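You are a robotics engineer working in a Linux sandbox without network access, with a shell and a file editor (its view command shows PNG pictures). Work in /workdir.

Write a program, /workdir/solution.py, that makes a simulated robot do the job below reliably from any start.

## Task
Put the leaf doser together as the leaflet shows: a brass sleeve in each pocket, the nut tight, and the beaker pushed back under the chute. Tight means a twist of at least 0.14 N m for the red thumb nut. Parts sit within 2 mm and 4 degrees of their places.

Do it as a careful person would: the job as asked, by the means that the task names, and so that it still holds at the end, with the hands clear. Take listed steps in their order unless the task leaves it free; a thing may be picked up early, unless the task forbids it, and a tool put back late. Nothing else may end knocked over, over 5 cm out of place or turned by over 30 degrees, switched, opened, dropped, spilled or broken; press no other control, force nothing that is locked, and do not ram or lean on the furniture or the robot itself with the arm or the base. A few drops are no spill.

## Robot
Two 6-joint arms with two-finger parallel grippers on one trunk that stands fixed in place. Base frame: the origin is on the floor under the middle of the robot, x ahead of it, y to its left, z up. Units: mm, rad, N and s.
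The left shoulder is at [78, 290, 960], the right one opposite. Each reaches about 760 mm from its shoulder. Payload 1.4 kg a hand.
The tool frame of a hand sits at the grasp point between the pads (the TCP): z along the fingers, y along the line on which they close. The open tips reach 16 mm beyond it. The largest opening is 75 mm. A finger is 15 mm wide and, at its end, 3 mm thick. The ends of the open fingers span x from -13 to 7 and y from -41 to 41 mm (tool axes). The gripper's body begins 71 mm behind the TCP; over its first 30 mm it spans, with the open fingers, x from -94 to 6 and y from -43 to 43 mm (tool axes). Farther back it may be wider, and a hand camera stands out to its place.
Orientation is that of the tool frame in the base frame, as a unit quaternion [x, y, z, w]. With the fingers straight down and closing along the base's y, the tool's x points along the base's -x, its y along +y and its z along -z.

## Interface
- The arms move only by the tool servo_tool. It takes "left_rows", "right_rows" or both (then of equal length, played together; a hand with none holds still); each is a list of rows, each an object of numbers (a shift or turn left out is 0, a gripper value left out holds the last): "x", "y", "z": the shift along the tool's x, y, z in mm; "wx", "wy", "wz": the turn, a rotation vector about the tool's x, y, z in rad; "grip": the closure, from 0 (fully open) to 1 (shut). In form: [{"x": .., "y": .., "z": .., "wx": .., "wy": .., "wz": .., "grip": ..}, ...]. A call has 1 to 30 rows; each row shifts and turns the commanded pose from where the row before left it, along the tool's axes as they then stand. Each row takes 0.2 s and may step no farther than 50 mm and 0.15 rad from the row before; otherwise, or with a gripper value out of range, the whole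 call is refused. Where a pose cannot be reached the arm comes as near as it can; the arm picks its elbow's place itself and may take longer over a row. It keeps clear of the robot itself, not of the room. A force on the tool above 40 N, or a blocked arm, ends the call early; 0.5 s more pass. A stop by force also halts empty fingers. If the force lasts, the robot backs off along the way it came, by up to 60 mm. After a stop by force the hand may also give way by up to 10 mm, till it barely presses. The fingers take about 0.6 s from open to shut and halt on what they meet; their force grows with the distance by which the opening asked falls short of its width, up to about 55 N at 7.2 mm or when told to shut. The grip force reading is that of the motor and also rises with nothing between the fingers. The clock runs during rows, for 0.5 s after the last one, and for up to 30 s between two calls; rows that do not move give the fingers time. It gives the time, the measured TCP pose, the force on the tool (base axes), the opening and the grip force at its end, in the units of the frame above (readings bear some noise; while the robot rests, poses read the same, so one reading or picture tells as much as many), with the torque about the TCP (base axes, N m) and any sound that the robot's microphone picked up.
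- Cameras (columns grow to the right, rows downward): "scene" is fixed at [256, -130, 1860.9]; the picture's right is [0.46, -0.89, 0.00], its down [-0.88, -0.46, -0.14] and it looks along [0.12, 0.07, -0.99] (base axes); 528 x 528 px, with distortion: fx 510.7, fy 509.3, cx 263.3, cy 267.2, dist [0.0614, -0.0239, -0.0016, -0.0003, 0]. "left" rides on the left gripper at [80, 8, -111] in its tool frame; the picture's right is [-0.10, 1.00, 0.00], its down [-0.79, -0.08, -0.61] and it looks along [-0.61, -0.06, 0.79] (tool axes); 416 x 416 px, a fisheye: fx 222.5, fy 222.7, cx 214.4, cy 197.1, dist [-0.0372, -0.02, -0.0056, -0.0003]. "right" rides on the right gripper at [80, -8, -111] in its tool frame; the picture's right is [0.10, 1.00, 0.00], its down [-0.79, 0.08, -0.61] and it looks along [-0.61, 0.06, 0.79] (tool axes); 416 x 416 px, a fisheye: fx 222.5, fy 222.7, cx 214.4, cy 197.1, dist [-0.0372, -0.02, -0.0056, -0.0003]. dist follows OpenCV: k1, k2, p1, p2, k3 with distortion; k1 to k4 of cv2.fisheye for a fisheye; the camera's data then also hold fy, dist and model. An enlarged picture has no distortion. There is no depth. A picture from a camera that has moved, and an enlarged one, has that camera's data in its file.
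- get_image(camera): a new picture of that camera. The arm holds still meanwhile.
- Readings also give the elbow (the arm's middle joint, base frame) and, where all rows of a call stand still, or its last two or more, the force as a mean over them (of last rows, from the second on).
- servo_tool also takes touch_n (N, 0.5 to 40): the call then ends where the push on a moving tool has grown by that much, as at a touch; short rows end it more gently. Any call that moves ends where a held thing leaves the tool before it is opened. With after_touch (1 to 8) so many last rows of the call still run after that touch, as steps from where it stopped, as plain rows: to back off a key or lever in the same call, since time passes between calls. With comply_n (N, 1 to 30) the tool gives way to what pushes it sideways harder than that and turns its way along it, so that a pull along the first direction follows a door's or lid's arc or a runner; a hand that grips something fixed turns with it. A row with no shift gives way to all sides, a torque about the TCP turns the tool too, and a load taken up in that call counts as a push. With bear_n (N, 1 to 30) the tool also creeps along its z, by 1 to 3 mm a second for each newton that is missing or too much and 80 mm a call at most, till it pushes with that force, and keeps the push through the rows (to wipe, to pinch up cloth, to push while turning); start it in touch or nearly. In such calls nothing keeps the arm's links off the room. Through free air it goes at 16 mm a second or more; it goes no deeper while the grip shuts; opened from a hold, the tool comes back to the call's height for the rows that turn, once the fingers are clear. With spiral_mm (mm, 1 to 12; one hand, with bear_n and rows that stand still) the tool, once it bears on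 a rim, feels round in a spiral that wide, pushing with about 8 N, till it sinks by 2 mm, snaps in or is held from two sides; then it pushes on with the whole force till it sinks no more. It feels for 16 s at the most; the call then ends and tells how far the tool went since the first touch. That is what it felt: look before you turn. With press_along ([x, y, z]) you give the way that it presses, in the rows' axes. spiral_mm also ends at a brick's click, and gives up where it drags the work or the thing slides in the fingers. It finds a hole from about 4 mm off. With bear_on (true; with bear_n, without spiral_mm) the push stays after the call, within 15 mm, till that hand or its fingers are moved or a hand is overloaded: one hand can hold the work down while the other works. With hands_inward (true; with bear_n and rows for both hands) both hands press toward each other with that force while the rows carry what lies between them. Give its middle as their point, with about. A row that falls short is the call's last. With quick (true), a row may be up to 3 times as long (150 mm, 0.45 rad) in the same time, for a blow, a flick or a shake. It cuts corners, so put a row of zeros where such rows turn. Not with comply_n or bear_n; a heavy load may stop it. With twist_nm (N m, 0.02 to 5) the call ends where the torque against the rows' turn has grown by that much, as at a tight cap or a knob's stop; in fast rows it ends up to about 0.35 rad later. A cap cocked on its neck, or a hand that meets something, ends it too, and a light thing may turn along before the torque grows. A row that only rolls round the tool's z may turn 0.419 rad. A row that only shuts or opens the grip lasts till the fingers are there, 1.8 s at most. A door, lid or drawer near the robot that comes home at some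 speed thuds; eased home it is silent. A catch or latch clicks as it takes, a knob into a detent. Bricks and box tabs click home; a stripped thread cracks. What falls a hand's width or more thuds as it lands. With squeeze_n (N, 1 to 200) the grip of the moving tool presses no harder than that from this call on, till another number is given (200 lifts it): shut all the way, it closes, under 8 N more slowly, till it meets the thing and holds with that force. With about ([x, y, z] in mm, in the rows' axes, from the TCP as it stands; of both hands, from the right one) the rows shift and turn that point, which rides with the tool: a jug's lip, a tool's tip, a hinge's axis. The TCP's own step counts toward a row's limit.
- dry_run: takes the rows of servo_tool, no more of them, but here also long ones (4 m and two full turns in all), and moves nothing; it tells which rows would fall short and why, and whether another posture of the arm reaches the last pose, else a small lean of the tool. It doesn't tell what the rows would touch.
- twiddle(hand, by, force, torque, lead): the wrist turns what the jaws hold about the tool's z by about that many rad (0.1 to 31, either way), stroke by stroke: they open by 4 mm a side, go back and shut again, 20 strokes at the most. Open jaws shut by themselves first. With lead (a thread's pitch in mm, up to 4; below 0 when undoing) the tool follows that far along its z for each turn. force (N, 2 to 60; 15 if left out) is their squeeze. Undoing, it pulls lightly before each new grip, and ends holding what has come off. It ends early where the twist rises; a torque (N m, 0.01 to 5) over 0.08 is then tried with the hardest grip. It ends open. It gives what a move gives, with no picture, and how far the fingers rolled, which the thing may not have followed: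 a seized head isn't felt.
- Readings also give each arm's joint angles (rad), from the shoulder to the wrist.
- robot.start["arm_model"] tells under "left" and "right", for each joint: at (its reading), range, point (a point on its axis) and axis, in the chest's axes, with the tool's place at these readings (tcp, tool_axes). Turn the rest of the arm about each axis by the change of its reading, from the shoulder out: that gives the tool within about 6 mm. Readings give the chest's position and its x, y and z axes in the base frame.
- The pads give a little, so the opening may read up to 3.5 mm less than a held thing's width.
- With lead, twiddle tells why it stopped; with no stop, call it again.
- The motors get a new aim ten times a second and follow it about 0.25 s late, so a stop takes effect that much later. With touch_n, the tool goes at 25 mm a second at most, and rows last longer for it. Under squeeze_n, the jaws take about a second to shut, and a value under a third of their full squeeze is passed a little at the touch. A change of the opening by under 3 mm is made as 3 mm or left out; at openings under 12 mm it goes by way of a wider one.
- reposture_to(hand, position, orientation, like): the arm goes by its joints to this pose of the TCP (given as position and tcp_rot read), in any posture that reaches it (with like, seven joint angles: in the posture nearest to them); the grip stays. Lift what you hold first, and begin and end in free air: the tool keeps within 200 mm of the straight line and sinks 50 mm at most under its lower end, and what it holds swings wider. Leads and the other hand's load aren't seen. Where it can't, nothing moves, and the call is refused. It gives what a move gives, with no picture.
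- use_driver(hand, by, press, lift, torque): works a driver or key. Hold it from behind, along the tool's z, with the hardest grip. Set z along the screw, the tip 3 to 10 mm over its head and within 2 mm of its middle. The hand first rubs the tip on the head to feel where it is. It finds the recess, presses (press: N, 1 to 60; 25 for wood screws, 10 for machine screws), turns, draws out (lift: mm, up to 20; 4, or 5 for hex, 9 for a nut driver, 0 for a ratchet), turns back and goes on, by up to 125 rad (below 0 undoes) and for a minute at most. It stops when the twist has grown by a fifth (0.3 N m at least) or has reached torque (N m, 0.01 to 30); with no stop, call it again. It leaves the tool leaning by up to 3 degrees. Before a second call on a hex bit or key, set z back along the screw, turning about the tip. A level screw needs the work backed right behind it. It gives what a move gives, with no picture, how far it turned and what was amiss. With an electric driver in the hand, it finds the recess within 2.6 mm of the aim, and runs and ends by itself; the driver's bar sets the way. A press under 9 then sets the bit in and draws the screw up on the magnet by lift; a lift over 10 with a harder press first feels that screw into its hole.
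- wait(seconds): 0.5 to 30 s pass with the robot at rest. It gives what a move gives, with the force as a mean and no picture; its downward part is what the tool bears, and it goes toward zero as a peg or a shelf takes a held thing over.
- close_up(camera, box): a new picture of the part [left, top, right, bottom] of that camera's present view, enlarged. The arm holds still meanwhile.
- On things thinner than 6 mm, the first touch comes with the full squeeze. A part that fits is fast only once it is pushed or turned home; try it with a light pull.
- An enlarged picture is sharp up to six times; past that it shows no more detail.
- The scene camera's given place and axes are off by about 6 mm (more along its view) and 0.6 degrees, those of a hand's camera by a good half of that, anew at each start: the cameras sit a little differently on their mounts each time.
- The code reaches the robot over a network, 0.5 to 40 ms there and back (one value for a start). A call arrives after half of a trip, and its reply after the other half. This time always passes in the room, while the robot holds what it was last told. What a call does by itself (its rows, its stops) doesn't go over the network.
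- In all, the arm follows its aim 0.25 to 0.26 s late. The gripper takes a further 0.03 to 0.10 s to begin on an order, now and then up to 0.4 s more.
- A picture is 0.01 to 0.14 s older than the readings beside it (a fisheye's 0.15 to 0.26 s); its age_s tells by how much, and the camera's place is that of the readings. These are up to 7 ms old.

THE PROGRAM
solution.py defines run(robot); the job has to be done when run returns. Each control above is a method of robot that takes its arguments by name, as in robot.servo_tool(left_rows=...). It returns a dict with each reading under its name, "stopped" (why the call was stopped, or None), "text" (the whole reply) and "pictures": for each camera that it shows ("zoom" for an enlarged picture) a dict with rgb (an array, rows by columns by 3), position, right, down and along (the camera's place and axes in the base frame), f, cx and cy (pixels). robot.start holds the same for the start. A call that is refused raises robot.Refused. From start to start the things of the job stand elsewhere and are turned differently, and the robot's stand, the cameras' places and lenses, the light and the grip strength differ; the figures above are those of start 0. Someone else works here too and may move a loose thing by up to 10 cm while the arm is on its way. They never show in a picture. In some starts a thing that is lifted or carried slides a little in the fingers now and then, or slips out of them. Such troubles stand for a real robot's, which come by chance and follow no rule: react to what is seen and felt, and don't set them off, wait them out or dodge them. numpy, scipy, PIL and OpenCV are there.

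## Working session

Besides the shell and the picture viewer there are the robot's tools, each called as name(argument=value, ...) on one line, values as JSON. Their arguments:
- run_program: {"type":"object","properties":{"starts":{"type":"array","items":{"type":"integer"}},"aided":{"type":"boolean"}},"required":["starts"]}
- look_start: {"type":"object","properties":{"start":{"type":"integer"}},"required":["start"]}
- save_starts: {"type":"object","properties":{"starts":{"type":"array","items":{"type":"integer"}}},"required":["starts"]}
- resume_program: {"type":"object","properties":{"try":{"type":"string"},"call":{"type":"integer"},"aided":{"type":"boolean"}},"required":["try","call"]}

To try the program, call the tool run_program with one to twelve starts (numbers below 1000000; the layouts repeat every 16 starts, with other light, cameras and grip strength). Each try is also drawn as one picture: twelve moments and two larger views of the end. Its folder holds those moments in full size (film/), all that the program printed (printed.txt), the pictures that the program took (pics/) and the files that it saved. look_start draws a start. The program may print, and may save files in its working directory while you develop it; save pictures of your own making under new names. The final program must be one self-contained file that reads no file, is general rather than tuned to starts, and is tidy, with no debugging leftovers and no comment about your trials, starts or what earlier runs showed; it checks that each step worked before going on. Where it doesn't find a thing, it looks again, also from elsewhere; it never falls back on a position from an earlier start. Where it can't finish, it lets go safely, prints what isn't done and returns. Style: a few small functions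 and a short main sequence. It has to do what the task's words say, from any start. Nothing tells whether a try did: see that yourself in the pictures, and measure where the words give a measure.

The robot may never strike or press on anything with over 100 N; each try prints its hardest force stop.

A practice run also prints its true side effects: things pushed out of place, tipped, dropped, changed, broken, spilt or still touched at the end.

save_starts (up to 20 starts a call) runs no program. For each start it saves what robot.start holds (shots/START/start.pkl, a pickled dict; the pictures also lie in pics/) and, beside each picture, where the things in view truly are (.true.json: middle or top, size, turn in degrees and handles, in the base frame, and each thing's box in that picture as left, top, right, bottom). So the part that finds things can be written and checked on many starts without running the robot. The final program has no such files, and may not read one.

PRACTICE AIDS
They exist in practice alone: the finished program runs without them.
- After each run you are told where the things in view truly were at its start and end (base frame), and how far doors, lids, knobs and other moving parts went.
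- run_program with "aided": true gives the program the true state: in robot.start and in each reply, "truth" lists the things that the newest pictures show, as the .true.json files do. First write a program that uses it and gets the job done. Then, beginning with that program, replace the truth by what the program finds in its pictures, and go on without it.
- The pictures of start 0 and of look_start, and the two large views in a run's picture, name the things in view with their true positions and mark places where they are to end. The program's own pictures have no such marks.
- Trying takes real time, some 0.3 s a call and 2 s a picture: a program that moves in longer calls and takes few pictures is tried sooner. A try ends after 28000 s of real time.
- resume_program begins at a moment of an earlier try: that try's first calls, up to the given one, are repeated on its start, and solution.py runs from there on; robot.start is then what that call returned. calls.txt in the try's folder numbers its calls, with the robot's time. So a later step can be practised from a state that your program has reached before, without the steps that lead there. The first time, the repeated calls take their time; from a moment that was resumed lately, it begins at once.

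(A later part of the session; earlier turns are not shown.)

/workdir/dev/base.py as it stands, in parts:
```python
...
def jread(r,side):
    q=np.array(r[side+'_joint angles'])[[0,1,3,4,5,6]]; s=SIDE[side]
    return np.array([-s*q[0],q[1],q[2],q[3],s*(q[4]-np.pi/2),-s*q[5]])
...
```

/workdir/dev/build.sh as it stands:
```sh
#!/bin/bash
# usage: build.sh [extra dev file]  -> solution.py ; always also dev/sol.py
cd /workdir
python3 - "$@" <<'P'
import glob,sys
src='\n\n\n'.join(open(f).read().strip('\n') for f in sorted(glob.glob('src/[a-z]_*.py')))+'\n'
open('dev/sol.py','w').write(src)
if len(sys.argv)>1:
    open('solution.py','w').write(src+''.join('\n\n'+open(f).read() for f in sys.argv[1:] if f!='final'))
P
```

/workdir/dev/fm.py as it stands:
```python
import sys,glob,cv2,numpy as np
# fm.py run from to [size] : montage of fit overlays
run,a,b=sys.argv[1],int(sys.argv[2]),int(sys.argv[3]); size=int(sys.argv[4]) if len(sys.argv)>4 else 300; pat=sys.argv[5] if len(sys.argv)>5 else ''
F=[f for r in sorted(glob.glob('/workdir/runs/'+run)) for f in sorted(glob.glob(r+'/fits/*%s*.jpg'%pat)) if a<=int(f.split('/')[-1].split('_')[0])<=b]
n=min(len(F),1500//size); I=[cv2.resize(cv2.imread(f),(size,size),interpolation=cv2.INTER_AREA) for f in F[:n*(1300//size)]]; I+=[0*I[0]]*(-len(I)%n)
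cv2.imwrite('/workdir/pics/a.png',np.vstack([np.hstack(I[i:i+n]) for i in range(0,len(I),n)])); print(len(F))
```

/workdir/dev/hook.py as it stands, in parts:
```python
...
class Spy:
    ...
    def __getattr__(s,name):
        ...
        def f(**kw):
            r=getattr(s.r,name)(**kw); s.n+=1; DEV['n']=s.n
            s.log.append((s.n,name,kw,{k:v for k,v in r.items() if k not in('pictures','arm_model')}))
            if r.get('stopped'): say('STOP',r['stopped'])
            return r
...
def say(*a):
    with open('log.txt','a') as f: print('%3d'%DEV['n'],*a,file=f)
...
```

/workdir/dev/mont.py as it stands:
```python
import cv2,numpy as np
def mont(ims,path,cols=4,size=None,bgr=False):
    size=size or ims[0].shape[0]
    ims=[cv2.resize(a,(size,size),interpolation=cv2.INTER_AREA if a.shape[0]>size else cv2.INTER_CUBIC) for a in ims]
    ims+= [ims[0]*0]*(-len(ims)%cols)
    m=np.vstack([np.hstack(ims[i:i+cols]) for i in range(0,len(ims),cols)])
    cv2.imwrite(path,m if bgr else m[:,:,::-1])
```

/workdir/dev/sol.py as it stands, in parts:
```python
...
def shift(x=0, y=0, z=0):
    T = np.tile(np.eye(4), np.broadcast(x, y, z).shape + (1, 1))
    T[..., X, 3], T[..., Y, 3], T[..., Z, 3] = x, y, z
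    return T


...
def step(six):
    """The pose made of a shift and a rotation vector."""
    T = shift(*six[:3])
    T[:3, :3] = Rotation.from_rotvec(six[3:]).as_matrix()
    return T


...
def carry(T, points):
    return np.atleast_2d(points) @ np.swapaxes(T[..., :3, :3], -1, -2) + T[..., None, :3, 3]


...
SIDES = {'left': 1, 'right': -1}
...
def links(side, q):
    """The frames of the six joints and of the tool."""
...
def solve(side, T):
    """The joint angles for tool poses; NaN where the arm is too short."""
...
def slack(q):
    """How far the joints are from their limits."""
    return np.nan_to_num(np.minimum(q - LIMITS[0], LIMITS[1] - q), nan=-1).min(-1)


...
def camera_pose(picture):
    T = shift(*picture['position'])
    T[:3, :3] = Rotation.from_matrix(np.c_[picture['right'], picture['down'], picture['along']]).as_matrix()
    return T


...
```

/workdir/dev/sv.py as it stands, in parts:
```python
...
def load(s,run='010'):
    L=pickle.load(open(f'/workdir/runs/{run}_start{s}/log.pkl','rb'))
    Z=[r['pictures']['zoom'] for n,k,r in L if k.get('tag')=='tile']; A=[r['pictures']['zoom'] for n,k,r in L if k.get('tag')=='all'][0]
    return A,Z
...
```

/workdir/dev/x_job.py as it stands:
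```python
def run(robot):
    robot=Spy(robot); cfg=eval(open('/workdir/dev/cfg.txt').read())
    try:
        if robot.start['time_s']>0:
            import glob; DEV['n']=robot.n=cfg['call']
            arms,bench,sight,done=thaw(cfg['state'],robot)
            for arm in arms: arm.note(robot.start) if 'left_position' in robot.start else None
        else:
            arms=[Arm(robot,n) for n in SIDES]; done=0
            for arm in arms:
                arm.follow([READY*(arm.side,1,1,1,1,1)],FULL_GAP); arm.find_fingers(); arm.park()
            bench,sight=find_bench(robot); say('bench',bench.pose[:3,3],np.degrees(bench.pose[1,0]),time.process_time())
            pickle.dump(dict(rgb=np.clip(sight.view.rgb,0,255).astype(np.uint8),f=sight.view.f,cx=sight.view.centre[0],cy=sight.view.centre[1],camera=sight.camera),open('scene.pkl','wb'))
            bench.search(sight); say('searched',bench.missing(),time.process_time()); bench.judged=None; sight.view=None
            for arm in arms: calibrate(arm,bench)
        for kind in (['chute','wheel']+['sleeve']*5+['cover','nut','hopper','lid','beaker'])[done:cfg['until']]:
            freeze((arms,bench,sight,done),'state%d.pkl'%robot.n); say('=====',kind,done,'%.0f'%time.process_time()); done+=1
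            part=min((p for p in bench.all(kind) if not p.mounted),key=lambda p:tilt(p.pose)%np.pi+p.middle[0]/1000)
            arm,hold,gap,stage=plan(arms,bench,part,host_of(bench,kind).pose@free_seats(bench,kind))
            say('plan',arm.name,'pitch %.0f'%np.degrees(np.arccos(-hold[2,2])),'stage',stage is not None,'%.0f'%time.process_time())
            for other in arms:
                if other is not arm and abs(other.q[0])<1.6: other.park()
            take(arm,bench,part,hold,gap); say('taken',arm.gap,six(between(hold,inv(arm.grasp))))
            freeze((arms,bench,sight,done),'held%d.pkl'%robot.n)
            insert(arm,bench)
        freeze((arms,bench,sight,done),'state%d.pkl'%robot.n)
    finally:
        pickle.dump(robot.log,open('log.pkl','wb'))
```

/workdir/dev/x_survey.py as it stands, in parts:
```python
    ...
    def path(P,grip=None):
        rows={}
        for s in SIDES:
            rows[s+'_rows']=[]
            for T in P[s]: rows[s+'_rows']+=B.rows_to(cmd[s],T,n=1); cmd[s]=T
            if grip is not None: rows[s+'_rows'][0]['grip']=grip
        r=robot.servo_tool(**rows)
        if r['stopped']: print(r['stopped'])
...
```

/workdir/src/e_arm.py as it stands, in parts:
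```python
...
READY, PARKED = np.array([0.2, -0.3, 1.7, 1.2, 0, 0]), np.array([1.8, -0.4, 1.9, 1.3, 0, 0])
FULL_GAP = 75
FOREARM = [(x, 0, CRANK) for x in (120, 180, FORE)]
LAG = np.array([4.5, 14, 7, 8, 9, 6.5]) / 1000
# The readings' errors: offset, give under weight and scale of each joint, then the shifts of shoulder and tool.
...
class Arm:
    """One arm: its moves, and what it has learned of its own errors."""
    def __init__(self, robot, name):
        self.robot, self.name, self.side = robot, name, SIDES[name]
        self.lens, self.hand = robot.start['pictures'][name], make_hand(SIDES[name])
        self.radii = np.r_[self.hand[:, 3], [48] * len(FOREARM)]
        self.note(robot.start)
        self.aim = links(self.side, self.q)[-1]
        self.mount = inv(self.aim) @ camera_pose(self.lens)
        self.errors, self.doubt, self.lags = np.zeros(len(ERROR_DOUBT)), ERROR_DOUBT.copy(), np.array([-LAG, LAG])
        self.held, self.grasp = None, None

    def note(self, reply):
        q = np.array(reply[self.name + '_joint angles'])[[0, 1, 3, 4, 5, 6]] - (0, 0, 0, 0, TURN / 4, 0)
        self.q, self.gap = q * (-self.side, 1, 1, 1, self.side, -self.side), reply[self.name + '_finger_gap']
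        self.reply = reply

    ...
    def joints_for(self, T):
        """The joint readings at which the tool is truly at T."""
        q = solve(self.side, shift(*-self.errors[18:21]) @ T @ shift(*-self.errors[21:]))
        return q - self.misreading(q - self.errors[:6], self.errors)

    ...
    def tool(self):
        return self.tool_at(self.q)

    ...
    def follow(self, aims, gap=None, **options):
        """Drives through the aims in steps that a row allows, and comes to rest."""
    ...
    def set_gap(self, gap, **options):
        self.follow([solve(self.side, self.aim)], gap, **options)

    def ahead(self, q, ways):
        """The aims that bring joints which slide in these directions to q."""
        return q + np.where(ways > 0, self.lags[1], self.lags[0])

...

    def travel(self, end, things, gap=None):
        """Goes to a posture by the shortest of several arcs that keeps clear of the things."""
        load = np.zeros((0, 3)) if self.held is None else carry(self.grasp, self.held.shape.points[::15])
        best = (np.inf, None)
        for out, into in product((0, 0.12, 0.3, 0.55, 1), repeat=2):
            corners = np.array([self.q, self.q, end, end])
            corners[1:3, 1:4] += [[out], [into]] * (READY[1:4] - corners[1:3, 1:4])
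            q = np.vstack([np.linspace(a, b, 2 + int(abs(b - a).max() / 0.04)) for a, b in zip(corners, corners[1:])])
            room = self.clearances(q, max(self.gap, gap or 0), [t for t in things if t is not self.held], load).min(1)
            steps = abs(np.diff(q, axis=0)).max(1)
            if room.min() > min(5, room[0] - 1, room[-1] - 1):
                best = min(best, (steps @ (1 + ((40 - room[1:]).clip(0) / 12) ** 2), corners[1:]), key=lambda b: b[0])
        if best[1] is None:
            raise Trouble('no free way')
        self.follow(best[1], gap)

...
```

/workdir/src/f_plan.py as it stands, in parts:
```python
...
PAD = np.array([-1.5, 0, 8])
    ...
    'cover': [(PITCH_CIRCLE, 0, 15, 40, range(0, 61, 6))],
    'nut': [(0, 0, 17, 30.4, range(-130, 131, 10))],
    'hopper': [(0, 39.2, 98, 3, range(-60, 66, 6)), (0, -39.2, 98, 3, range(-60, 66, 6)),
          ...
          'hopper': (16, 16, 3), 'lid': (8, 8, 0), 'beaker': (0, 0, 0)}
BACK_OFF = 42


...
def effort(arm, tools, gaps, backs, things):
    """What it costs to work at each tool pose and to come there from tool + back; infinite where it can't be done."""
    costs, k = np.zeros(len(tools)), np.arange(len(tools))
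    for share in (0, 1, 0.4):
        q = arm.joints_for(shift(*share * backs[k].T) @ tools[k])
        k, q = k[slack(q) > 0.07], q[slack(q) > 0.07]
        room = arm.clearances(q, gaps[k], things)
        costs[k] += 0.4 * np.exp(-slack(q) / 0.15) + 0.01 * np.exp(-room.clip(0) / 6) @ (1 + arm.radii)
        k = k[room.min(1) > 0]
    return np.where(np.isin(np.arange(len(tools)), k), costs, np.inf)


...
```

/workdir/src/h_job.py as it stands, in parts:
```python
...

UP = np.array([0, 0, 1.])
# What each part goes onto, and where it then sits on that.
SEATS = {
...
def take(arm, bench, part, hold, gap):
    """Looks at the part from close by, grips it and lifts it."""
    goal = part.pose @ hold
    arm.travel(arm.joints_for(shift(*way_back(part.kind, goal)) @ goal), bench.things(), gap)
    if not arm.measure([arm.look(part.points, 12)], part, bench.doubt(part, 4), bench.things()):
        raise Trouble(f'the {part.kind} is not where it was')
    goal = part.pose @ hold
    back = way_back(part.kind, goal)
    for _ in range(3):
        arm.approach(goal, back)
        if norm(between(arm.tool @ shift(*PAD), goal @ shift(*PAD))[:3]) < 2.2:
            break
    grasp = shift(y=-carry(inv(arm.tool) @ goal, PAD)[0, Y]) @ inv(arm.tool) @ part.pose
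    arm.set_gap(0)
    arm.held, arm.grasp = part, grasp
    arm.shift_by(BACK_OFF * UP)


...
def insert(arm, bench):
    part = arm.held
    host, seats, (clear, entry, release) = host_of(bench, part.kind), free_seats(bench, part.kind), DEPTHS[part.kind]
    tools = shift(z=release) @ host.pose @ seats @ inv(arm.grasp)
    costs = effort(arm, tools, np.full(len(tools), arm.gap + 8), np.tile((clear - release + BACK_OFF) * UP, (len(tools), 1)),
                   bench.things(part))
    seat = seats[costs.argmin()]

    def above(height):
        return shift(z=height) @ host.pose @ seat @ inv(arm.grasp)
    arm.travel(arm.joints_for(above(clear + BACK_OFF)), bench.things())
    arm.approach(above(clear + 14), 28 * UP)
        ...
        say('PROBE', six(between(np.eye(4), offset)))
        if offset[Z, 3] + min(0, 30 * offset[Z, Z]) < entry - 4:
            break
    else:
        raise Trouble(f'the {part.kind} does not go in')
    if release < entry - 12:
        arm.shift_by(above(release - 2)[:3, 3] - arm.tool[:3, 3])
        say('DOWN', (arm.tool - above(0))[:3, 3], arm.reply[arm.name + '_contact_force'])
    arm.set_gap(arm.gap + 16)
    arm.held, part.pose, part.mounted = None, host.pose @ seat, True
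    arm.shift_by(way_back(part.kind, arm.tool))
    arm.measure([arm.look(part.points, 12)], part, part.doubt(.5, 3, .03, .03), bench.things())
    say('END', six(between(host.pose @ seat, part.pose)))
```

```bash
cd /workdir; grep -v "fit" runs/013_start13/log.txt; grep -v "fit" runs/013_start0/log.txt
```

```text
 26 bench [511.3   7.2 740. ] 0.007255460642116426 8.341092353
 26 searched [] 36.696005706
 45 ===== chute 0 43
 45 plan left pitch 30 stage False 44
 51 taken 34.4 [ 1.3  0.  -0.9  0.1  0.2 -0.2]
 55 HIGH [-3.8 -0.4 49.2  1.9  1.4 -0.3] cost 0.25631470806732887
 57 HOVER [-1.5  1.4 37.   0.5  0.3  0.1]
 58 read [-0.2 -0.3  1.5] [0.1, 0.4, 0.5]
 59 PROBE [-0.3 -0.3 25.   0.   0.   0.3]
 60 DOWN [ 0.2 -0.8 14.6] [-1.9, -1.1, 4.0]
 63 END [ 0.1  0.1  0.5  0.1 -0.4  0. ]
 63 ===== wheel 1 47
 63 plan left pitch 36 stage False 47
 69 taken 22.9 [-1.3 -0.  -1.1 -0.3 -0.2  0. ]
 73 HIGH [-6.3 -5.9 57.4 -1.9  2.4  0.1] cost 0.14510844351906352
 75 HOVER [-0.8 -0.  38.9 -0.4  0.6 -0. ]
 76 read [-0.5 -0.1 -6.7] [1.5, -1.8, -0.1]
 77 PROBE [-0.9 -0.5 27.3 -0.2  0.6 -0. ]
 78 DOWN [ 0.2 -0.2  0.1] [-1.1, 0.4, 3.1]
 81 END [-0.  -0.1 -0.4 -0.2  0.1  0.3]
 81 ===== sleeve 2 50
 81 plan left pitch 20 stage False 52
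 87 taken 28.5 [-1.1  0.  -1.1  0.3 -0.2 -0.1]
 91 HIGH [-0.1  0.5 43.8 -0.3  0.2  0.3] cost 0.22903975382634945
 93 HOVER [ 1.3 -0.5 37.1  0.  -0.4 -0.1]
 94 read [-1.   0.1  6.2] [3.3, -3.1, 8.9]
 95 PROBE [-1.3 -0.1 28.8  0.4  1.1 -0.3]
 97 HOVER [-0.5 -0.1 30.9  0.   0.3 -0.1]
 98 read [-0.3  0.5 -4.6] [1.2, -1.4, 2.4]
 99 PROBE [-0.3  0.4 17.5  0.1  0.6 -0.2]
102 END [-0.   0.1 -1.  -0.2  0.1 -0. ]
102 ===== sleeve 3 55
102 plan left pitch 30 stage False 56
107 taken 28.9 [ 1.1 -0.  -0.4 -0.   0.  -0.3]
111 HIGH [-1.2  0.9 39.7  0.2  0.9  0.4] cost 0.2613680990214314
113 HOVER [ 0.3 -0.  26.   0.   0.9  0.2]
114 read [ 0.6 -1.1 -3.1] [1.8, -1.5, 1.3]
115 PROBE [-0.3 -0.4 18.1  0.3  1.2  0.3]
118 END [-0.1 -0.  -1.  -0.   0.1  0. ]
118 ===== sleeve 4 59
118 plan left pitch 30 stage False 60
123 taken 28.9 [-1.5 -0.1 -1.3 -0.5 -0.2  0.4]
127 HIGH [ 1.1  0.3 47.1  0.3 -0.1 -0.7] cost 0.20442151110189988
129 HOVER [-0.4  0.2 28.9  0.1  0.7  0.3]
130 read [ 0.3 -1.2 -2.8] [1.8, -1.6, 0.2]
131 PROBE [-0.4  0.2 18.6 -0.1  0.7 -0.3]
134 END [-0.   0.  -1.3 -0.   0.4 -0. ]
 25 bench [466.9 -25.1 740. ] -0.7017832655692785 7.741912282
 25 searched [] 37.138128977
 43 ===== chute 0 43
 43 plan left pitch 20 stage False 43
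 48 taken 34.6 [ 0.5 -0.   0.5 -0.3  0.2  0.2]
 52 HIGH [-4.1  1.5 42.   0.7  1.8  0. ] cost inf
 54 HOVER [ 0.3  0.7 38.2 -0.2 -0.2 -0.1]
 55 read [-0.2  0.6  1.7] [0.3, 0.0, 1.1]
 56 PROBE [-0.3  0.  26.  -0.1 -0.1 -0.2]
 57 DOWN [ 0.2 -0.4 13.4] [0.8, -2.0, 3.3]
 60 END [-0.2 -0.3  1.2  0.1 -0.5 -0. ]
 60 ===== wheel 1 46
 60 plan left pitch 30 stage False 47
 66 STOP stopped in row 6 (left hand): the held thing left the tool; the commanded pose is now the measured one
```

```bash
cd /workdir; grep "fit" runs/013_start13/log.txt | sed -n 9,40p | cut -c1-130; tail -2 runs/013_start0/log.txt; python3 - <<'E'
import pickle
for n,name,kw,r in pickle.load(open('runs/013_start0/log.pkl','rb'))[-6:]:
    if name=='servo_tool': print(n,len(kw['left_rows']),r['left_position'],r['left_finger_gap'],r['left_gripper_force'],r['left_contact_force'],r['text'][-200:].replace('\n','|') if n==66 else '')
E
python3 dev/fm.py 013_start13 45 102 250
```

```text
 48   fit l chute 0.56 [-2.4 -6.9 -4.4 -0.4  0.  -0.2] sd [5.3 5.8 2.9 0.7 0.6 6.9] -> [0.5 0.2 0.3 0.3 0.3 6.9]
 55   fit l held chute 0.72 [-0.3  1.2  2.3  1.6  0.1  0. ] sd [3.9 1.3 2.5 1.7 4.6 1.7] -> [0.3 0.1 0.2 0.2 0.2 1.7]
 55   fit l stand 0.66 [ 3.8  2.3  3.3 -0.2 -0.7  0.5] sd [3.9 4.  3.4 0.6 0.6 0.6] -> [0.3 0.1 0.2 0.1 0.1 0.2]
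 57   fit l held chute 0.69 [ 0.   0.   0.   0.  -0.1  0. ] sd [0.7 0.3 0.4 0.5 0.9 0.5] -> [0.3 0.1 0.1 0.2 0.2 0.5]
 57   fit l stand 0.70 [-0.5 -0.6 -0.2 -0.1 -0.  -0. ] sd [1.1 1.  0.9 0.2 0.2 0.2] -> [0.3 0.2 0.2 0.1 0.1 0.2]
 59   fit l held chute 0.59 [-0.  -0.   0.  -0.1 -0.   0. ] sd [3.8 1.3 2.5 1.7 4.6 1.7] -> [0.8 0.2 0.3 0.3 0.3 1.7]
 59   fit l stand 0.69 [ 0.2 -0.   0.7 -0.1 -0.1 -0. ] sd [0.9 0.9 0.9 0.2 0.2 0.2] -> [0.3 0.2 0.2 0.1 0.1 0.2]
 63   fit l chute 0.72 [ 0.1  0.3  0.5  0.1 -0.3  0. ] sd [1.6 1.4 3.3 1.7 1.7 1.7] -> [0.3 0.2 0.3 0.3 0.2 1.7]
 65   fit l wheel 0.60 [-1.8 -4.3 -0.9 -0.4  0.1  0. ] sd [4.6 4.6 1.8 0.4 0.4 6.9] -> [0.3 0.2 0.3 0.3 0.2 0.4]
 73   fit l held wheel 0.56 [0.1 0.2 2.4 0.2 0.1 0. ] sd [3.8 2.6 2.5 2.8 4.  1.7] -> [0.2 0.2 0.2 0.2 0.2 0.4]
 73   fit l stand 0.65 [ 3.2 -0.5  1.9 -0.1 -0.4  0.1] sd [3.8 3.1 2.7 0.4 0.5 0.4] -> [0.2 0.2 0.5 0.1 0.1 0.2]
 75   fit l held wheel 0.56 [-0.  -0.1  0.  -0.1  0.   0. ] sd [0.7 0.5 0.4 0.6 0.8 0.5] -> [0.3 0.2 0.2 0.3 0.3 0.4]
 75   fit l stand 0.64 [-1.5  1.2 -1.9  0.2  0.2  0. ] sd [1.3 1.  1.1 0.2 0.2 0.2] -> [0.3 0.3 0.5 0.1 0.1 0.2]
 77   fit l held wheel 0.56 [-0.1 -0.1  0.  -0.1  0.1 -0. ] sd [3.6 2.5 2.5 2.8 4.  1.7] -> [0.4 0.3 0.3 0.3 0.3 0.6]
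 77   fit l stand 0.68 [-0.  -0.5 -0.1 -0.  -0.  -0. ] sd [1.  0.9 1.  0.2 0.2 0.2] -> [0.3 0.3 0.5 0.1 0.1 0.2]
 81   fit l wheel 0.57 [ 0.1 -0.3 -0.5 -0.2  0.1  0.2] sd [1.6 1.5 3.4 1.7 1.7 1.7] -> [0.5 0.3 0.4 0.4 0.4 0.5]
 83   fit l sleeve 0.65 [-1.4  2.4 -0.4  0.1 -0.4 -0. ] sd [5.9 5.9 5.4 8.6 8.6 6.9] -> [0.3 0.1 0.3 0.3 0.3 6.9]
 91   fit l held sleeve 0.55 [ 0.5 -0.1  1.8 -0.5  0.1 -0. ] sd [3.2 1.  2.5 1.7 4.6 1.7] -> [0.3 0.2 0.2 0.3 0.3 1.7]
 91   fit l stand 0.62 [ 0.7 -0.2  2.1 -0.  -0.1  0. ] sd [4.  3.4 3.3 0.5 0.6 0.5] -> [0.3 0.3 0.4 0.1 0.1 0.2]
 91   fit l wheel 0.52 [ 0.   0.4  0.6 -0.   0.  -0. ] sd [0.4 0.4 0.5 0.2 0.2 2.9] -> [0.2 0.1 0.2 0.1 0.1 0.2]
 93   fit l held sleeve 0.58 [-0.   0.1  0.1  0.1 -0.  -0. ] sd [0.5 0.3 0.4 0.5 0.9 0.5] -> [0.3 0.1 0.2 0.3 0.3 0.5]
 93   fit l wheel 0.51 [ 0.  -0.3 -0.1  0.   0.  -0.2] sd [0.8 0.7 0.8 0.2 0.2 2.9] -> [0.3 0.2 0.2 0.2 0.2 0.3]
 95   fit l held sleeve 0.60 [-0.9  0.2  0.4  0.3  1.2  0. ] sd [3.1 1.  2.5 1.7 4.6 1.7] -> [0.7 0.2 0.4 0.3 0.4 1.7]
 95   fit l wheel 0.49 [-0.5 -0.5 -1.4 -0.1  0.2  0.2] sd [0.8 0.7 0.8 0.2 0.2 2.9] -> [0.4 0.2 0.2 0.2 0.2 0.2]
 97   fit l held sleeve 0.59 [ 0.1 -0.  -0.  -0.  -0.  -0. ] sd [0.5 0.3 0.4 0.5 0.9 0.5] -> [0.3 0.1 0.2 0.3 0.3 0.5]
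 97   fit l wheel 0.46 [ 0.8  0.1  1.3  0.1 -0.2 -0.1] sd [0.8 0.7 0.8 0.2 0.2 2.9] -> [0.3 0.2 0.2 0.1 0.1 0.3]
 99   fit l held sleeve 0.63 [-0.2 -0.   0.  -0.1  0.1  0. ] sd [3.  1.  2.5 1.7 4.6 1.7] -> [0.8 0.3 0.4 0.4 0.4 1.7]
 99   fit l wheel 0.42 [-0.7 -0.5 -1.2 -0.1  0.1  0.1] sd [0.8 0.7 0.8 0.2 0.2 2.9] -> [0.4 0.3 0.3 0.2 0.2 0.3]
102   fit l sleeve 0.70 [-0.1  0.6 -1.1 -0.1  0.1 -0. ] sd [1.6 1.1 3.2 1.7 1.7 1.7] -> [0.7 0.3 0.6 0.6 0.5 1.7]
104   fit l sleeve 0.62 [-1.4  0.6 -0.1  0.3  0.1 -0.1] sd [4.7 5.6 2.1 0.6 0.5 6.9] -> [0.3 0.1 0.2 0.2 0.2 6.9]
111   fit l held sleeve 0.65 [-0.2 -0.1 -0.  -0.1  0.4 -0. ] sd [3.1 1.  2.5 1.7 4.6 1.7] -> [0.4 0.1 0.2 0.3 0.3 1.7]
111   fit l stand 0.66 [-0.2 -0.9 -0.3 -0.1  0.1 -0. ] sd [3.6 3.6 3.  0.5 0.5 0.6] -> [0.4 0.2 0.3 0.1 0.1 0.2]
 62   fit l wheel 0.67 [-2.1  0.1 -0.   0.   0.   0.1] sd [4.7 5.2 1.9 0.6 0.5 6.9] -> [0.3 0.2 0.4 0.3 0.3 0.4]
 66 STOP stopped in row 6 (left hand): the held thing left the tool; the commanded pose is now the measured one
61 14 [481.8, 178.7, 842.0] 46.3 0.1 [-1.1, -0.3, 1.6] 
63 15 [479.5, 182.0, 797.0] 46.3 0.1 [0.3, 0.3, 1.5] 
64 15 [480.6, 181.7, 794.7] 46.3 0.1 [-0.2, 0.1, 1.2] 
65 3 [480.0, 182.5, 793.1] 22.8 54.7 [-0.6, 0.3, 1.0] 
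66 8 [479.1, 181.7, 826.0] 0.0 42.0 [2.2, -0.2, -2.0] hest position: [-0.2, 0.0, 959.9]|chest axes: [[1.0, 0.0, 0.0], [0.0, 1.0, 0.0], [0.0, 0.0, 1.0]]|stopped in row 6 (left hand): the held thing left the tool; the commanded pose is now the measured one
29
```

View /workdir/pics/a.png

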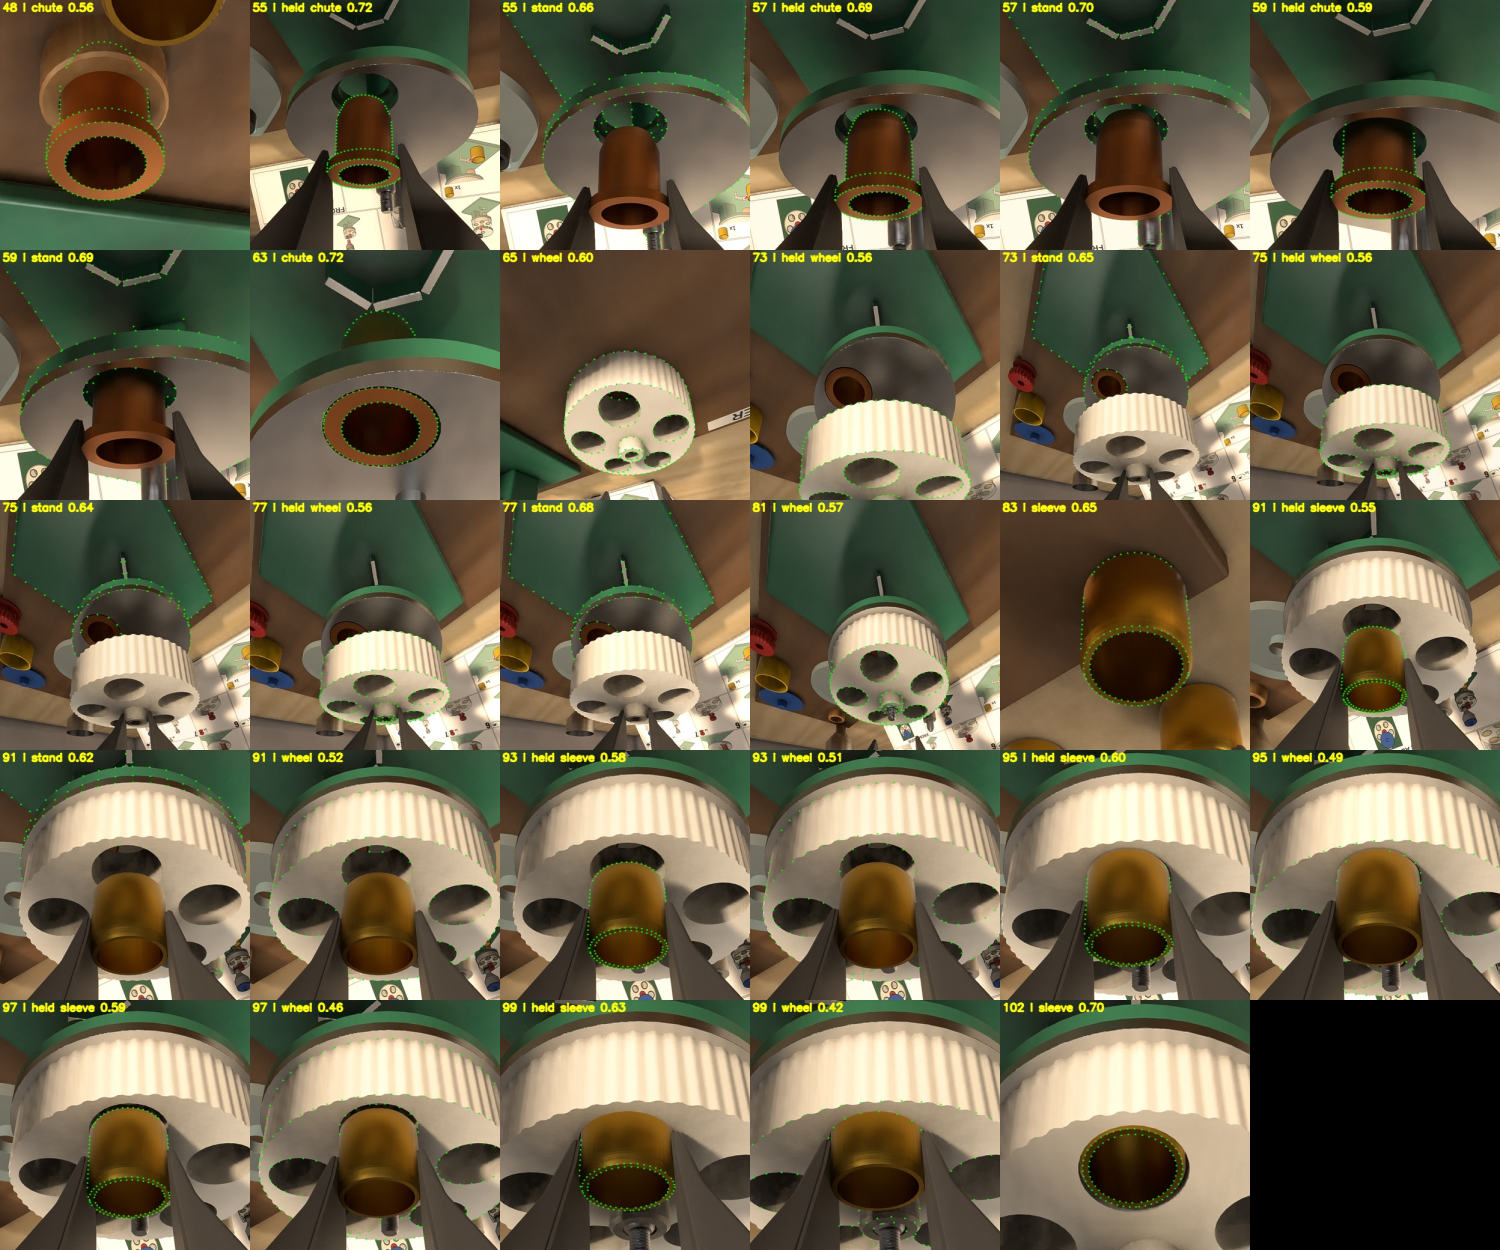

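```bash
cd /workdir/dev; export OMP_NUM_THREADS=1; cat > t8.py <<'E'
from dv import *; import base as B, json
np.set_printoptions(precision=1)
run='../runs/013_start13'; L=pickle.load(open(run+'/log.pkl','rb')); st=pickle.load(open('../shots/13/start.pkl','rb'))
M=inv(links(1,B.jread(st,'left'))[-1])@camera_pose(st['pictures']['left']); aim=links(1,B.jread(st,'left'))[-1]; last=None
for n,name,kw,r in L:
    if name=='servo_tool' and 'left_rows' in kw:
        A=[]
        for row in kw['left_rows']: aim=aim@step(np.array([row[k] for k in ('x','y','z','wx','wy','wz')])); A.append(solve(1,aim))
        q=B.jread(r,'left'); last=q
        if 45<n<120: print(n,len(A),'vel',(A[-3]-A[-4])*1000 if len(A)>3 else '', 'lag',(A[-1]-q)*1000,'F',r['left_contact_force'])
    elif name=='close_up' and kw['camera']=='left' and 45<n<120:
        f=glob.glob(run+'/pics/%03d_zoom.json'%n)
        if f: p=json.load(open(f[0])); q=solve(1,camera_pose(p)@inv(M)); print('      creep',(q-last)*1000)
E
python3 t8.py
```

```text
46 30 vel [-79.4  30.8   1.  -34.7 -15.4  30.4] lag [ -4.9  15.5  -9.  -10.4 -10.   10.6] F [-1.8, 0.7, 0.4]
47 1 vel  lag [ -4.9  15.5  -9.  -10.4 -10.   10.6] F [-1.2, 0.4, 0.0]
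      creep [ -436.7     nan     nan     nan   626.9 -3335.5]
49 15 vel [  0.3  15.7   5.3 -20.1  -0.8   0.6] lag [  2.6  15.7   6.4 -14.    7.6   7. ] F [-0.2, -0.3, 1.8]
50 3 vel  lag [  2.6  15.7   6.4 -12.    5.6   7. ] F [-0.8, 0.1, 2.9]
51 8 vel [ -0.4 -15.6 -10.3  24.9   0.8   0.3] lag [  2.5 -21.2  -8.3   6.3   3.9   5.3] F [-0.4, -0.4, -2.4]
52 16 vel [ -0.   55.6 -30.9 -24.7   0.    1. ] lag [ -4.   12.7 -15.5 -16.8   7.7  -2.5] F [-2.9, 2.9, -0.5]
53 13 vel [ -0.    2.4  18.8 -21.2   0.   -0. ] lag [  2.7   8.6   6.5 -15.4   9.4   9. ] F [0.8, -0.1, -0.1]
56 13 vel [ -0.1   5.3  19.2 -24.6   0.   -0.1] lag [  5.7  12.    8.8 -22.6   3.9   8.6] F [-0.4, -0.2, 0.7]
58 15 vel [ -0.1   6.1  16.5 -22.5   0.1  -0.1] lag [  5.9  13.2  13.  -23.8   2.7  13.4] F [0.1, 0.4, 0.5]
      creep [ 356.4 -210.8  531.3 -189.5 -618.8 1285.2]
60 4 vel [  0.1   7.9  16.3 -24.2  -0.    0.1] lag [  5.7  16.4  15.3 -25.    3.2  12.9] F [-1.9, -1.1, 4.0]
61 3 vel  lag [  7.7  16.4  13.3 -12.    6.2  11.9] F [0.5, -0.8, 1.8]
62 8 vel [ -0.   -3.8 -22.2  26.    0.   -0. ] lag [  1.9 -24.6  -7.4  12.8   3.7   5.8] F [0.3, -0.2, -1.9]
64 12 vel [  0.2  57.1  -4.  -62.2  -0.5   0.1] lag [  4.2  11.5  -0.4 -25.4  -7.8   7.2] F [-2.2, -0.5, 0.4]
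66 15 vel [  0.1  13.6   4.8 -18.4  -0.1   0.1] lag [ 5.8 16.1  5.  -8.3  7.   7.9] F [0.1, 0.6, 1.5]
67 15 vel [ -0.1  13.1   5.8 -18.9   0.   -0.1] lag [  4.3  17.5   6.2 -11.9   3.3   7. ] F [1.2, 1.2, 0.7]
68 3 vel  lag [ 2.3 15.5  6.2 -7.9  5.3  7. ] F [-1.7, -0.4, 2.1]
69 8 vel [ -0.1 -13.5  -8.8  21.3  -0.1  -0.2] lag [  1.1 -36.1 -13.7  -7.9   7.6   5.7] F [0.6, -0.5, -4.4]
70 15 vel [ -0.1  94.1 -74.5 -35.8   0.1   0.4] lag [  1.5   6.4 -31.  -18.7  -0.3  -1.1] F [-3.8, 2.2, -2.9]
71 13 vel [  0.2  -2.1  25.8 -23.6  -0.1   0.1] lag [  4.  -39.4  18.5 -45.5   5.6  10.9] F [2.8, -2.0, -0.9]
      creep [-102.7   -8.9  305.8 -187.8  298.8 -578.6]
74 14 vel [  0.    0.6  25.8 -26.4  -0.    0. ] lag [  4.1   1.6   1.2 -17.1   3.5   7.7] F [1.0, -1.0, 0.2]
76 16 vel [ -0.    1.8  22.5 -24.2   0.   -0. ] lag [  5.9  -0.3   1.3 -14.5   1.6   7. ] F [1.5, -1.8, -0.1]
78 6 vel [ -0.    6.   20.1 -26.1   0.   -0. ] lag [  5.9   6.8  22.8 -37.    2.    9. ] F [-1.1, 0.4, 3.1]
79 3 vel  lag [  1.9   6.8  13.8 -18.    4.    9. ] F [0.2, -1.4, 2.1]
80 8 vel [  0.1  -1.7 -25.5  27.1  -0.    0. ] lag [  2.  -22.9  -2.1   5.3   3.5   5.7] F [-0.3, -0.7, -0.9]
82 19 vel [ -0.1  82.2  41.3 -90.    0.3  -0.2] lag [ 0.  14.5  3.9 -4.8  7.6 -7.5] F [0.0, -0.4, 1.7]
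84 15 vel [ -0.1  16.7   6.6 -23.2   0.   -0.1] lag [  3.9  16.1   2.9 -10.7  11.9   8. ] F [0.6, 0.1, 0.8]
85 15 vel [  0.2  16.6   6.4 -23.   -0.    0.2] lag [  3.7  16.7   5.4 -14.3   8.8   7.4] F [-0.9, -0.3, 1.8]
86 3 vel  lag [  3.7  14.7   5.4 -12.3   5.8   7.4] F [0.8, -1.4, 2.9]
87 8 vel [  0.1 -16.7 -10.5  26.3  -0.6   0.4] lag [  5.7 -16.4 -10.4   6.5   5.5   7.5] F [0.3, 0.0, -1.9]
88 19 vel [  0.1  65.4 -54.3  -4.1   0.2  -0.7] lag [-1.  12.  -5.6  7.7 -8.   9.1] F [-2.8, 4.4, -1.1]
89 13 vel [ -0.1  -1.6  25.  -22.4   0.1  -0.1] lag [  4.1 -25.9  10.7 -19.2   1.1  10.7] F [4.2, -3.5, 0.5]
      creep [  12.5 -113.6  129.9 -246.5  -67.7   85. ]
92 13 vel [ -0.    0.1  22.4 -21.4   0.    0. ] lag [  5.  -23.4  15.7 -20.1   7.4   6.1] F [3.3, -2.2, 0.2]
94 14 vel [  0.    0.3  24.8 -25.1  -0.    0. ] lag [  5.5  17.6  30.9 -42.3   6.    6.4] F [3.3, -3.1, 8.9]
      creep [  15.7 -119.1  212.4 -362.8  -67.1   80.2]
96 13 vel [ -0.1  -0.3  23.3 -23.1   0.   -0. ] lag [  4.8 -28.3  11.  -16.5   7.2   6.2] F [2.8, -3.0, 1.5]
98 14 vel [ -0.1   0.7  24.5 -25.2   0.   -0.1] lag [  5.1   2.6  14.3 -19.8   3.7   6.6] F [1.2, -1.4, 2.4]
      creep [  17.5 -111.7   90.7 -251.1  -64.4   85.4]
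100 3 vel  lag [  5.1   4.6  12.3 -14.8   5.7   4.6] F [0.8, -1.9, 2.4]
101 8 vel [  0.1   2.8 -33.   29.2  -0.1   0.1] lag [ 2.  12.2 -6.5 12.5  4.2  3.8] F [-3.3, 2.0, -1.9]
      creep [ 674.  -377.3 1112.  -563.9  297.9 -960.2]
103 19 vel [0. 0. 0. 0. 0. 0.] lag [  2.4 -15.2   8.8 -16.4  -8.7  10.6] F [2.2, 1.8, 0.4]
105 15 vel [ -0.2  17.7   3.1 -19.4   0.5   0.5] lag [  2.8  17.1   4.3 -13.8   6.2  10.6] F [-0.3, 0.5, 1.5]
106 3 vel  lag [ 2.8 17.1  4.3 -8.8  6.2 10.6] F [1.5, -0.2, 2.9]
107 8 vel [  0.2 -17.4  -8.6  25.6  -0.9   0.9] lag [  1.7 -10.8 -16.3   8.5   0.8   6.9] F [0.1, -0.6, -1.1]
108 21 vel [ -0.3  61.  -44.2 -18.8   0.7  -0. ] lag [ -2.8   4.9  -6.7 -12.1  11.4  -7.7] F [-2.1, 2.2, -0.5]
109 13 vel [ -0.    0.1  22.4 -22.5   0.   -0. ] lag [  2.2   9.2   5.8 -16.    7.7   7.5] F [0.1, -1.0, 0.5]
      creep [ 104.4   59.3 -156.1  240.9 -155.5  276.7]
      creep [ 104.4   59.3 -156.1  240.9 -155.5  276.7]
112 13 vel [  0.    2.5  18.  -19.5  -0.3  -0.1] lag [  2.7  -4.3   9.6 -10.8   8.8   8.6] F [1.3, -2.0, 0.0]
114 14 vel [  0.    3.8  19.  -21.8  -0.2  -0.1] lag [  3.7 -10.2  26.2 -24.6   8.3   8.5] F [1.8, -1.5, 1.3]
116 3 vel  lag [  3.7  -7.2  18.2 -12.6  -1.7   8.5] F [1.9, -2.5, 2.4]
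117 8 vel [  0.   33.3 -31.   29.7  -0.2  -0.2] lag [  1.5  11.4 -11.8  13.2  -1.3   6.4] F [-1.7, 2.4, -1.1]
      creep [ 103.    41.5   11.4   97.4 -164.9  269.6]
119 15 vel [0. 0. 0. 0. 0. 0.] lag [  6.7  10.5  13.7 -17.4 -10.3  10.8] F [0.5, -0.6, 1.8]
```

```bash
cd /workdir; python3 - <<'E'
p='src/e_arm.py'; s=open(p).read()
a=s.index("    def ahead(self, q, ways):"); b=s.index("    def travel(self")
s=s[:a]+'''    def glide(self, path, **options):
        """Leads the joints along a path, each aim as far ahead as its joint trails; gives what is left to go."""
        lead, aims = solve(self.side, self.aim) - self.q, []
        for last, q in zip([self.q, *path], path):
            lead = np.clip(lead + 8 * (q - last), *self.lags)
            aims.append(q + lead)
        self.follow(aims, **options)
        return path[-1] - self.q

    def line(self, start, offset):
        return self.joints_for(shift(*np.outer(offset, np.linspace(0, 1, 2 + int(norm(offset) / 7)))) @ start)

    def shift_by(self, offset):
        return self.glide(self.line(self.tool, offset))

    def approach(self, goal, back, free=True):
        """Comes to a tool pose from goal + back after a run-up for every joint, so that their lag is known."""
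        q = self.line(goal, back)[::-1]
        ways = np.where(q[-1] - q[3] > -0.006, 1, -1)
        q[:3] -= np.outer((1, 2 / 3, 1 / 3), ways * (0.016 - (q[3] - q[0]) * ways).clip(0))
        left = self.glide(np.vstack([self.line(self.tool, (goal[:3, 3] + back - self.tool[:3, 3]) * 0.7), q[0], q]))
        if free:
            self.lags[(ways + 1) // 2, range(6)] += 0.5 * left.clip(-0.03, 0.03)
            self.lags.sort(0)

    def grip(self, part, grasp, **options):
        self.set_gap(0, **options)
        self.held, self.grasp = part, grasp

    def lift(self):
        """Raises what has been gripped, and learns how far its weight bends the arm."""
        self.lags[:, 1:4] += 0.8 * self.shift_by(BACK_OFF * UP)[1:4]

    def let_go(self, wider=16):
        self.held, self.lags = None, LAGS.copy()
        self.set_gap(self.gap + wider)

'''+s[b:]
s=s.replace("LAG = np.array([4.5, 14, 7, 8, 9, 6.5]) / 1000","# How far the joints trail their aims when they turn down and up.\nLAGS = np.array([[-4, -17, -10, -15, -8, -7], [4, 14, 8, 8, 7, 8]]) / 1000")
s=s.replace("np.array([-LAG, LAG])","LAGS.copy()").replace("FULL_GAP = 75\n","FULL_GAP, BACK_OFF, UP = 75, 42, np.array([0, 0, 1.])\n")
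open(p,'w').write(s)
p='src/f_plan.py'; s=open(p).read()
s=s.replace("BACK_OFF = 42\n","").replace("'nut': [(0, 0, 17,","'nut': [(0, 0, 19,")
s=s.replace("0.4 * np.exp(-slack(q) / 0.15) +","0.4 * np.exp(-slack(q) / 0.15) + 0.05 * q[:, 0] ** 2 +")
open(p,'w').write(s)
p='src/h_job.py'; s=open(p).read()
s=s.replace("UP = np.array([0, 0, 1.])\n","")
s=s.replace('''    grasp = shift(y=-carry(inv(arm.tool) @ goal, PAD)[0, Y]) @ inv(arm.tool) @ part.pose
    arm.set_gap(0)
    arm.held, arm.grasp = part, grasp
    arm.shift_by(BACK_OFF * UP)
''','''    arm.grip(part, shift(y=-carry(inv(arm.tool) @ goal, PAD)[0, Y]) @ inv(arm.tool) @ part.pose, squeeze_n=200)
    arm.lift()
''')
s=s.replace("tools = shift(z=release) @ host.pose","tools = shift(z=release + 4) @ host.pose")
s=s.replace('''    arm.set_gap(arm.gap + 16)
    arm.held, part.pose, part.mounted = None, host.pose @ seat, True
''','''    arm.let_go()
    part.pose, part.mounted = host.pose @ seat, True
''')
open(p,'w').write(s)
p='dev/hook.py'; s=open(p).read()
s=s.replace("{k:v for k,v in r.items() if k not in('pictures','arm_model')}))","{k:v for k,v in r.items() if k not in('pictures','arm_model')}|{'cam':camera_pose(p) for p in r.get('pictures',{}).values()}))")
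s+='''
_app=Arm.approach
def _approach(self,goal,back,free=True):
    _app(self,goal,back,free); say('  app',(self.tool-goal)[:3,3],'q',(self.q-self.joints_for(goal))*1000,'F',self.reply[self.name+'_contact_force'])
Arm.approach=_approach
'''
open(p,'w').write(s)
p='dev/x_job.py'; s=open(p).read()
s=s.replace("if robot.start['time_s']>0:","if robot.start.get('time_s',1)>0:")
s=s.replace("            for arm in arms: arm.note(robot.start) if 'left_position' in robot.start else None\n","            robot.start=pickle.load(open(cfg['start'],'rb'))\n            for arm in arms: arm.lags=LAGS.copy()\n")
s=s.replace("            arms=[Arm(robot,n) for n in SIDES]; done=0\n","            pickle.dump(robot.start,open('start.pkl','wb')); arms=[Arm(robot,n) for n in SIDES]; done=0\n")
s=s.replace("            insert(arm,bench)\n","            if kind!='nut': insert(arm,bench)\n")
open(p,'w').write(s)
E
echo "dict(until=9,call=134,state='/workdir/runs/013_start13/state134.pkl',start='/workdir/shots/13/start.pkl')" > dev/cfg.txt; dev/build.sh dev/hook.py dev/x_job.py; python3 -c "import solution"
```

```text
(no output)
```

resume_program(try="013_start13", call=134)

```text
start 13: the program ran to its end; ended at 434 s after 69 calls; force stops 0; side effects: doser nut is still touched; picture: runs/014_start13/film.png
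truly, at the start (base frame, mm): copper chute middle [440.0, 125.0, 759.0], turned -90.0 degrees; dosing wheel middle [571.0, 169.0, 761.0], turned 72.0 degrees; brass dosing sleeve middle [443.0, 176.0, 755.0], turned 17.0 degrees; brass dosing sleeve middle [436.0, 401.0, 745.0], turned -5.0 degrees; brass dosing sleeve middle [421.0, 339.0, 755.0], turned -40.0 degrees; brass dosing sleeve middle [566.0, 372.0, 745.0], turned 24.0 degrees; brass dosing sleeve middle [507.0, 386.0, 745.0], turned -9.0 degrees; wheel cover middle [547.0, -182.0, 754.0], turned -98.0 degrees; steel hopper middle [597.0, -344.0, 797.0], turned 0.0 degrees; hopper lid middle [443.0, -310.0, 754.0], turned -90.0 degrees; catch beaker middle [421.0, -210.0, 761.0], turned -90.0 degrees; red thumb nut middle [402.0, -149.0, 756.0], turned 37.0 degrees
truly, at the end (base frame, mm): copper chute middle [477.0, -10.0, 832.0], turned -29.0 degrees; dosing wheel middle [517.0, -9.0, 873.0], turned 54.0 degrees; brass dosing sleeve middle [529.0, 28.0, 867.0], turned 46.0 degrees; brass dosing sleeve middle [485.0, -33.0, 867.0], turned 11.0 degrees; brass dosing sleeve middle [558.0, -9.0, 867.0], turned -56.0 degrees; brass dosing sleeve middle [529.0, -47.0, 867.0], turned -132.0 degrees; wheel cover middle [530.0, -9.0, 896.0], turned -91.0 degrees; steel hopper middle [597.0, -344.0, 797.0], turned 0.0 degrees; hopper lid middle [443.0, -310.0, 754.0], turned -90.0 degrees; catch beaker middle [421.0, -210.0, 761.0], turned -90.0 degrees; red thumb nut middle [401.0, -149.0, 798.0], turned 37.0 degrees; doser stand middle [505.0, -10.0, 824.0], turned -90.0 degrees; doser board middle [515.0, -10.0, 745.0], turned -90.0 degrees; leaf doser leaflet middle [822.0, -77.0, 863.0], turned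 -89.0 degrees
```

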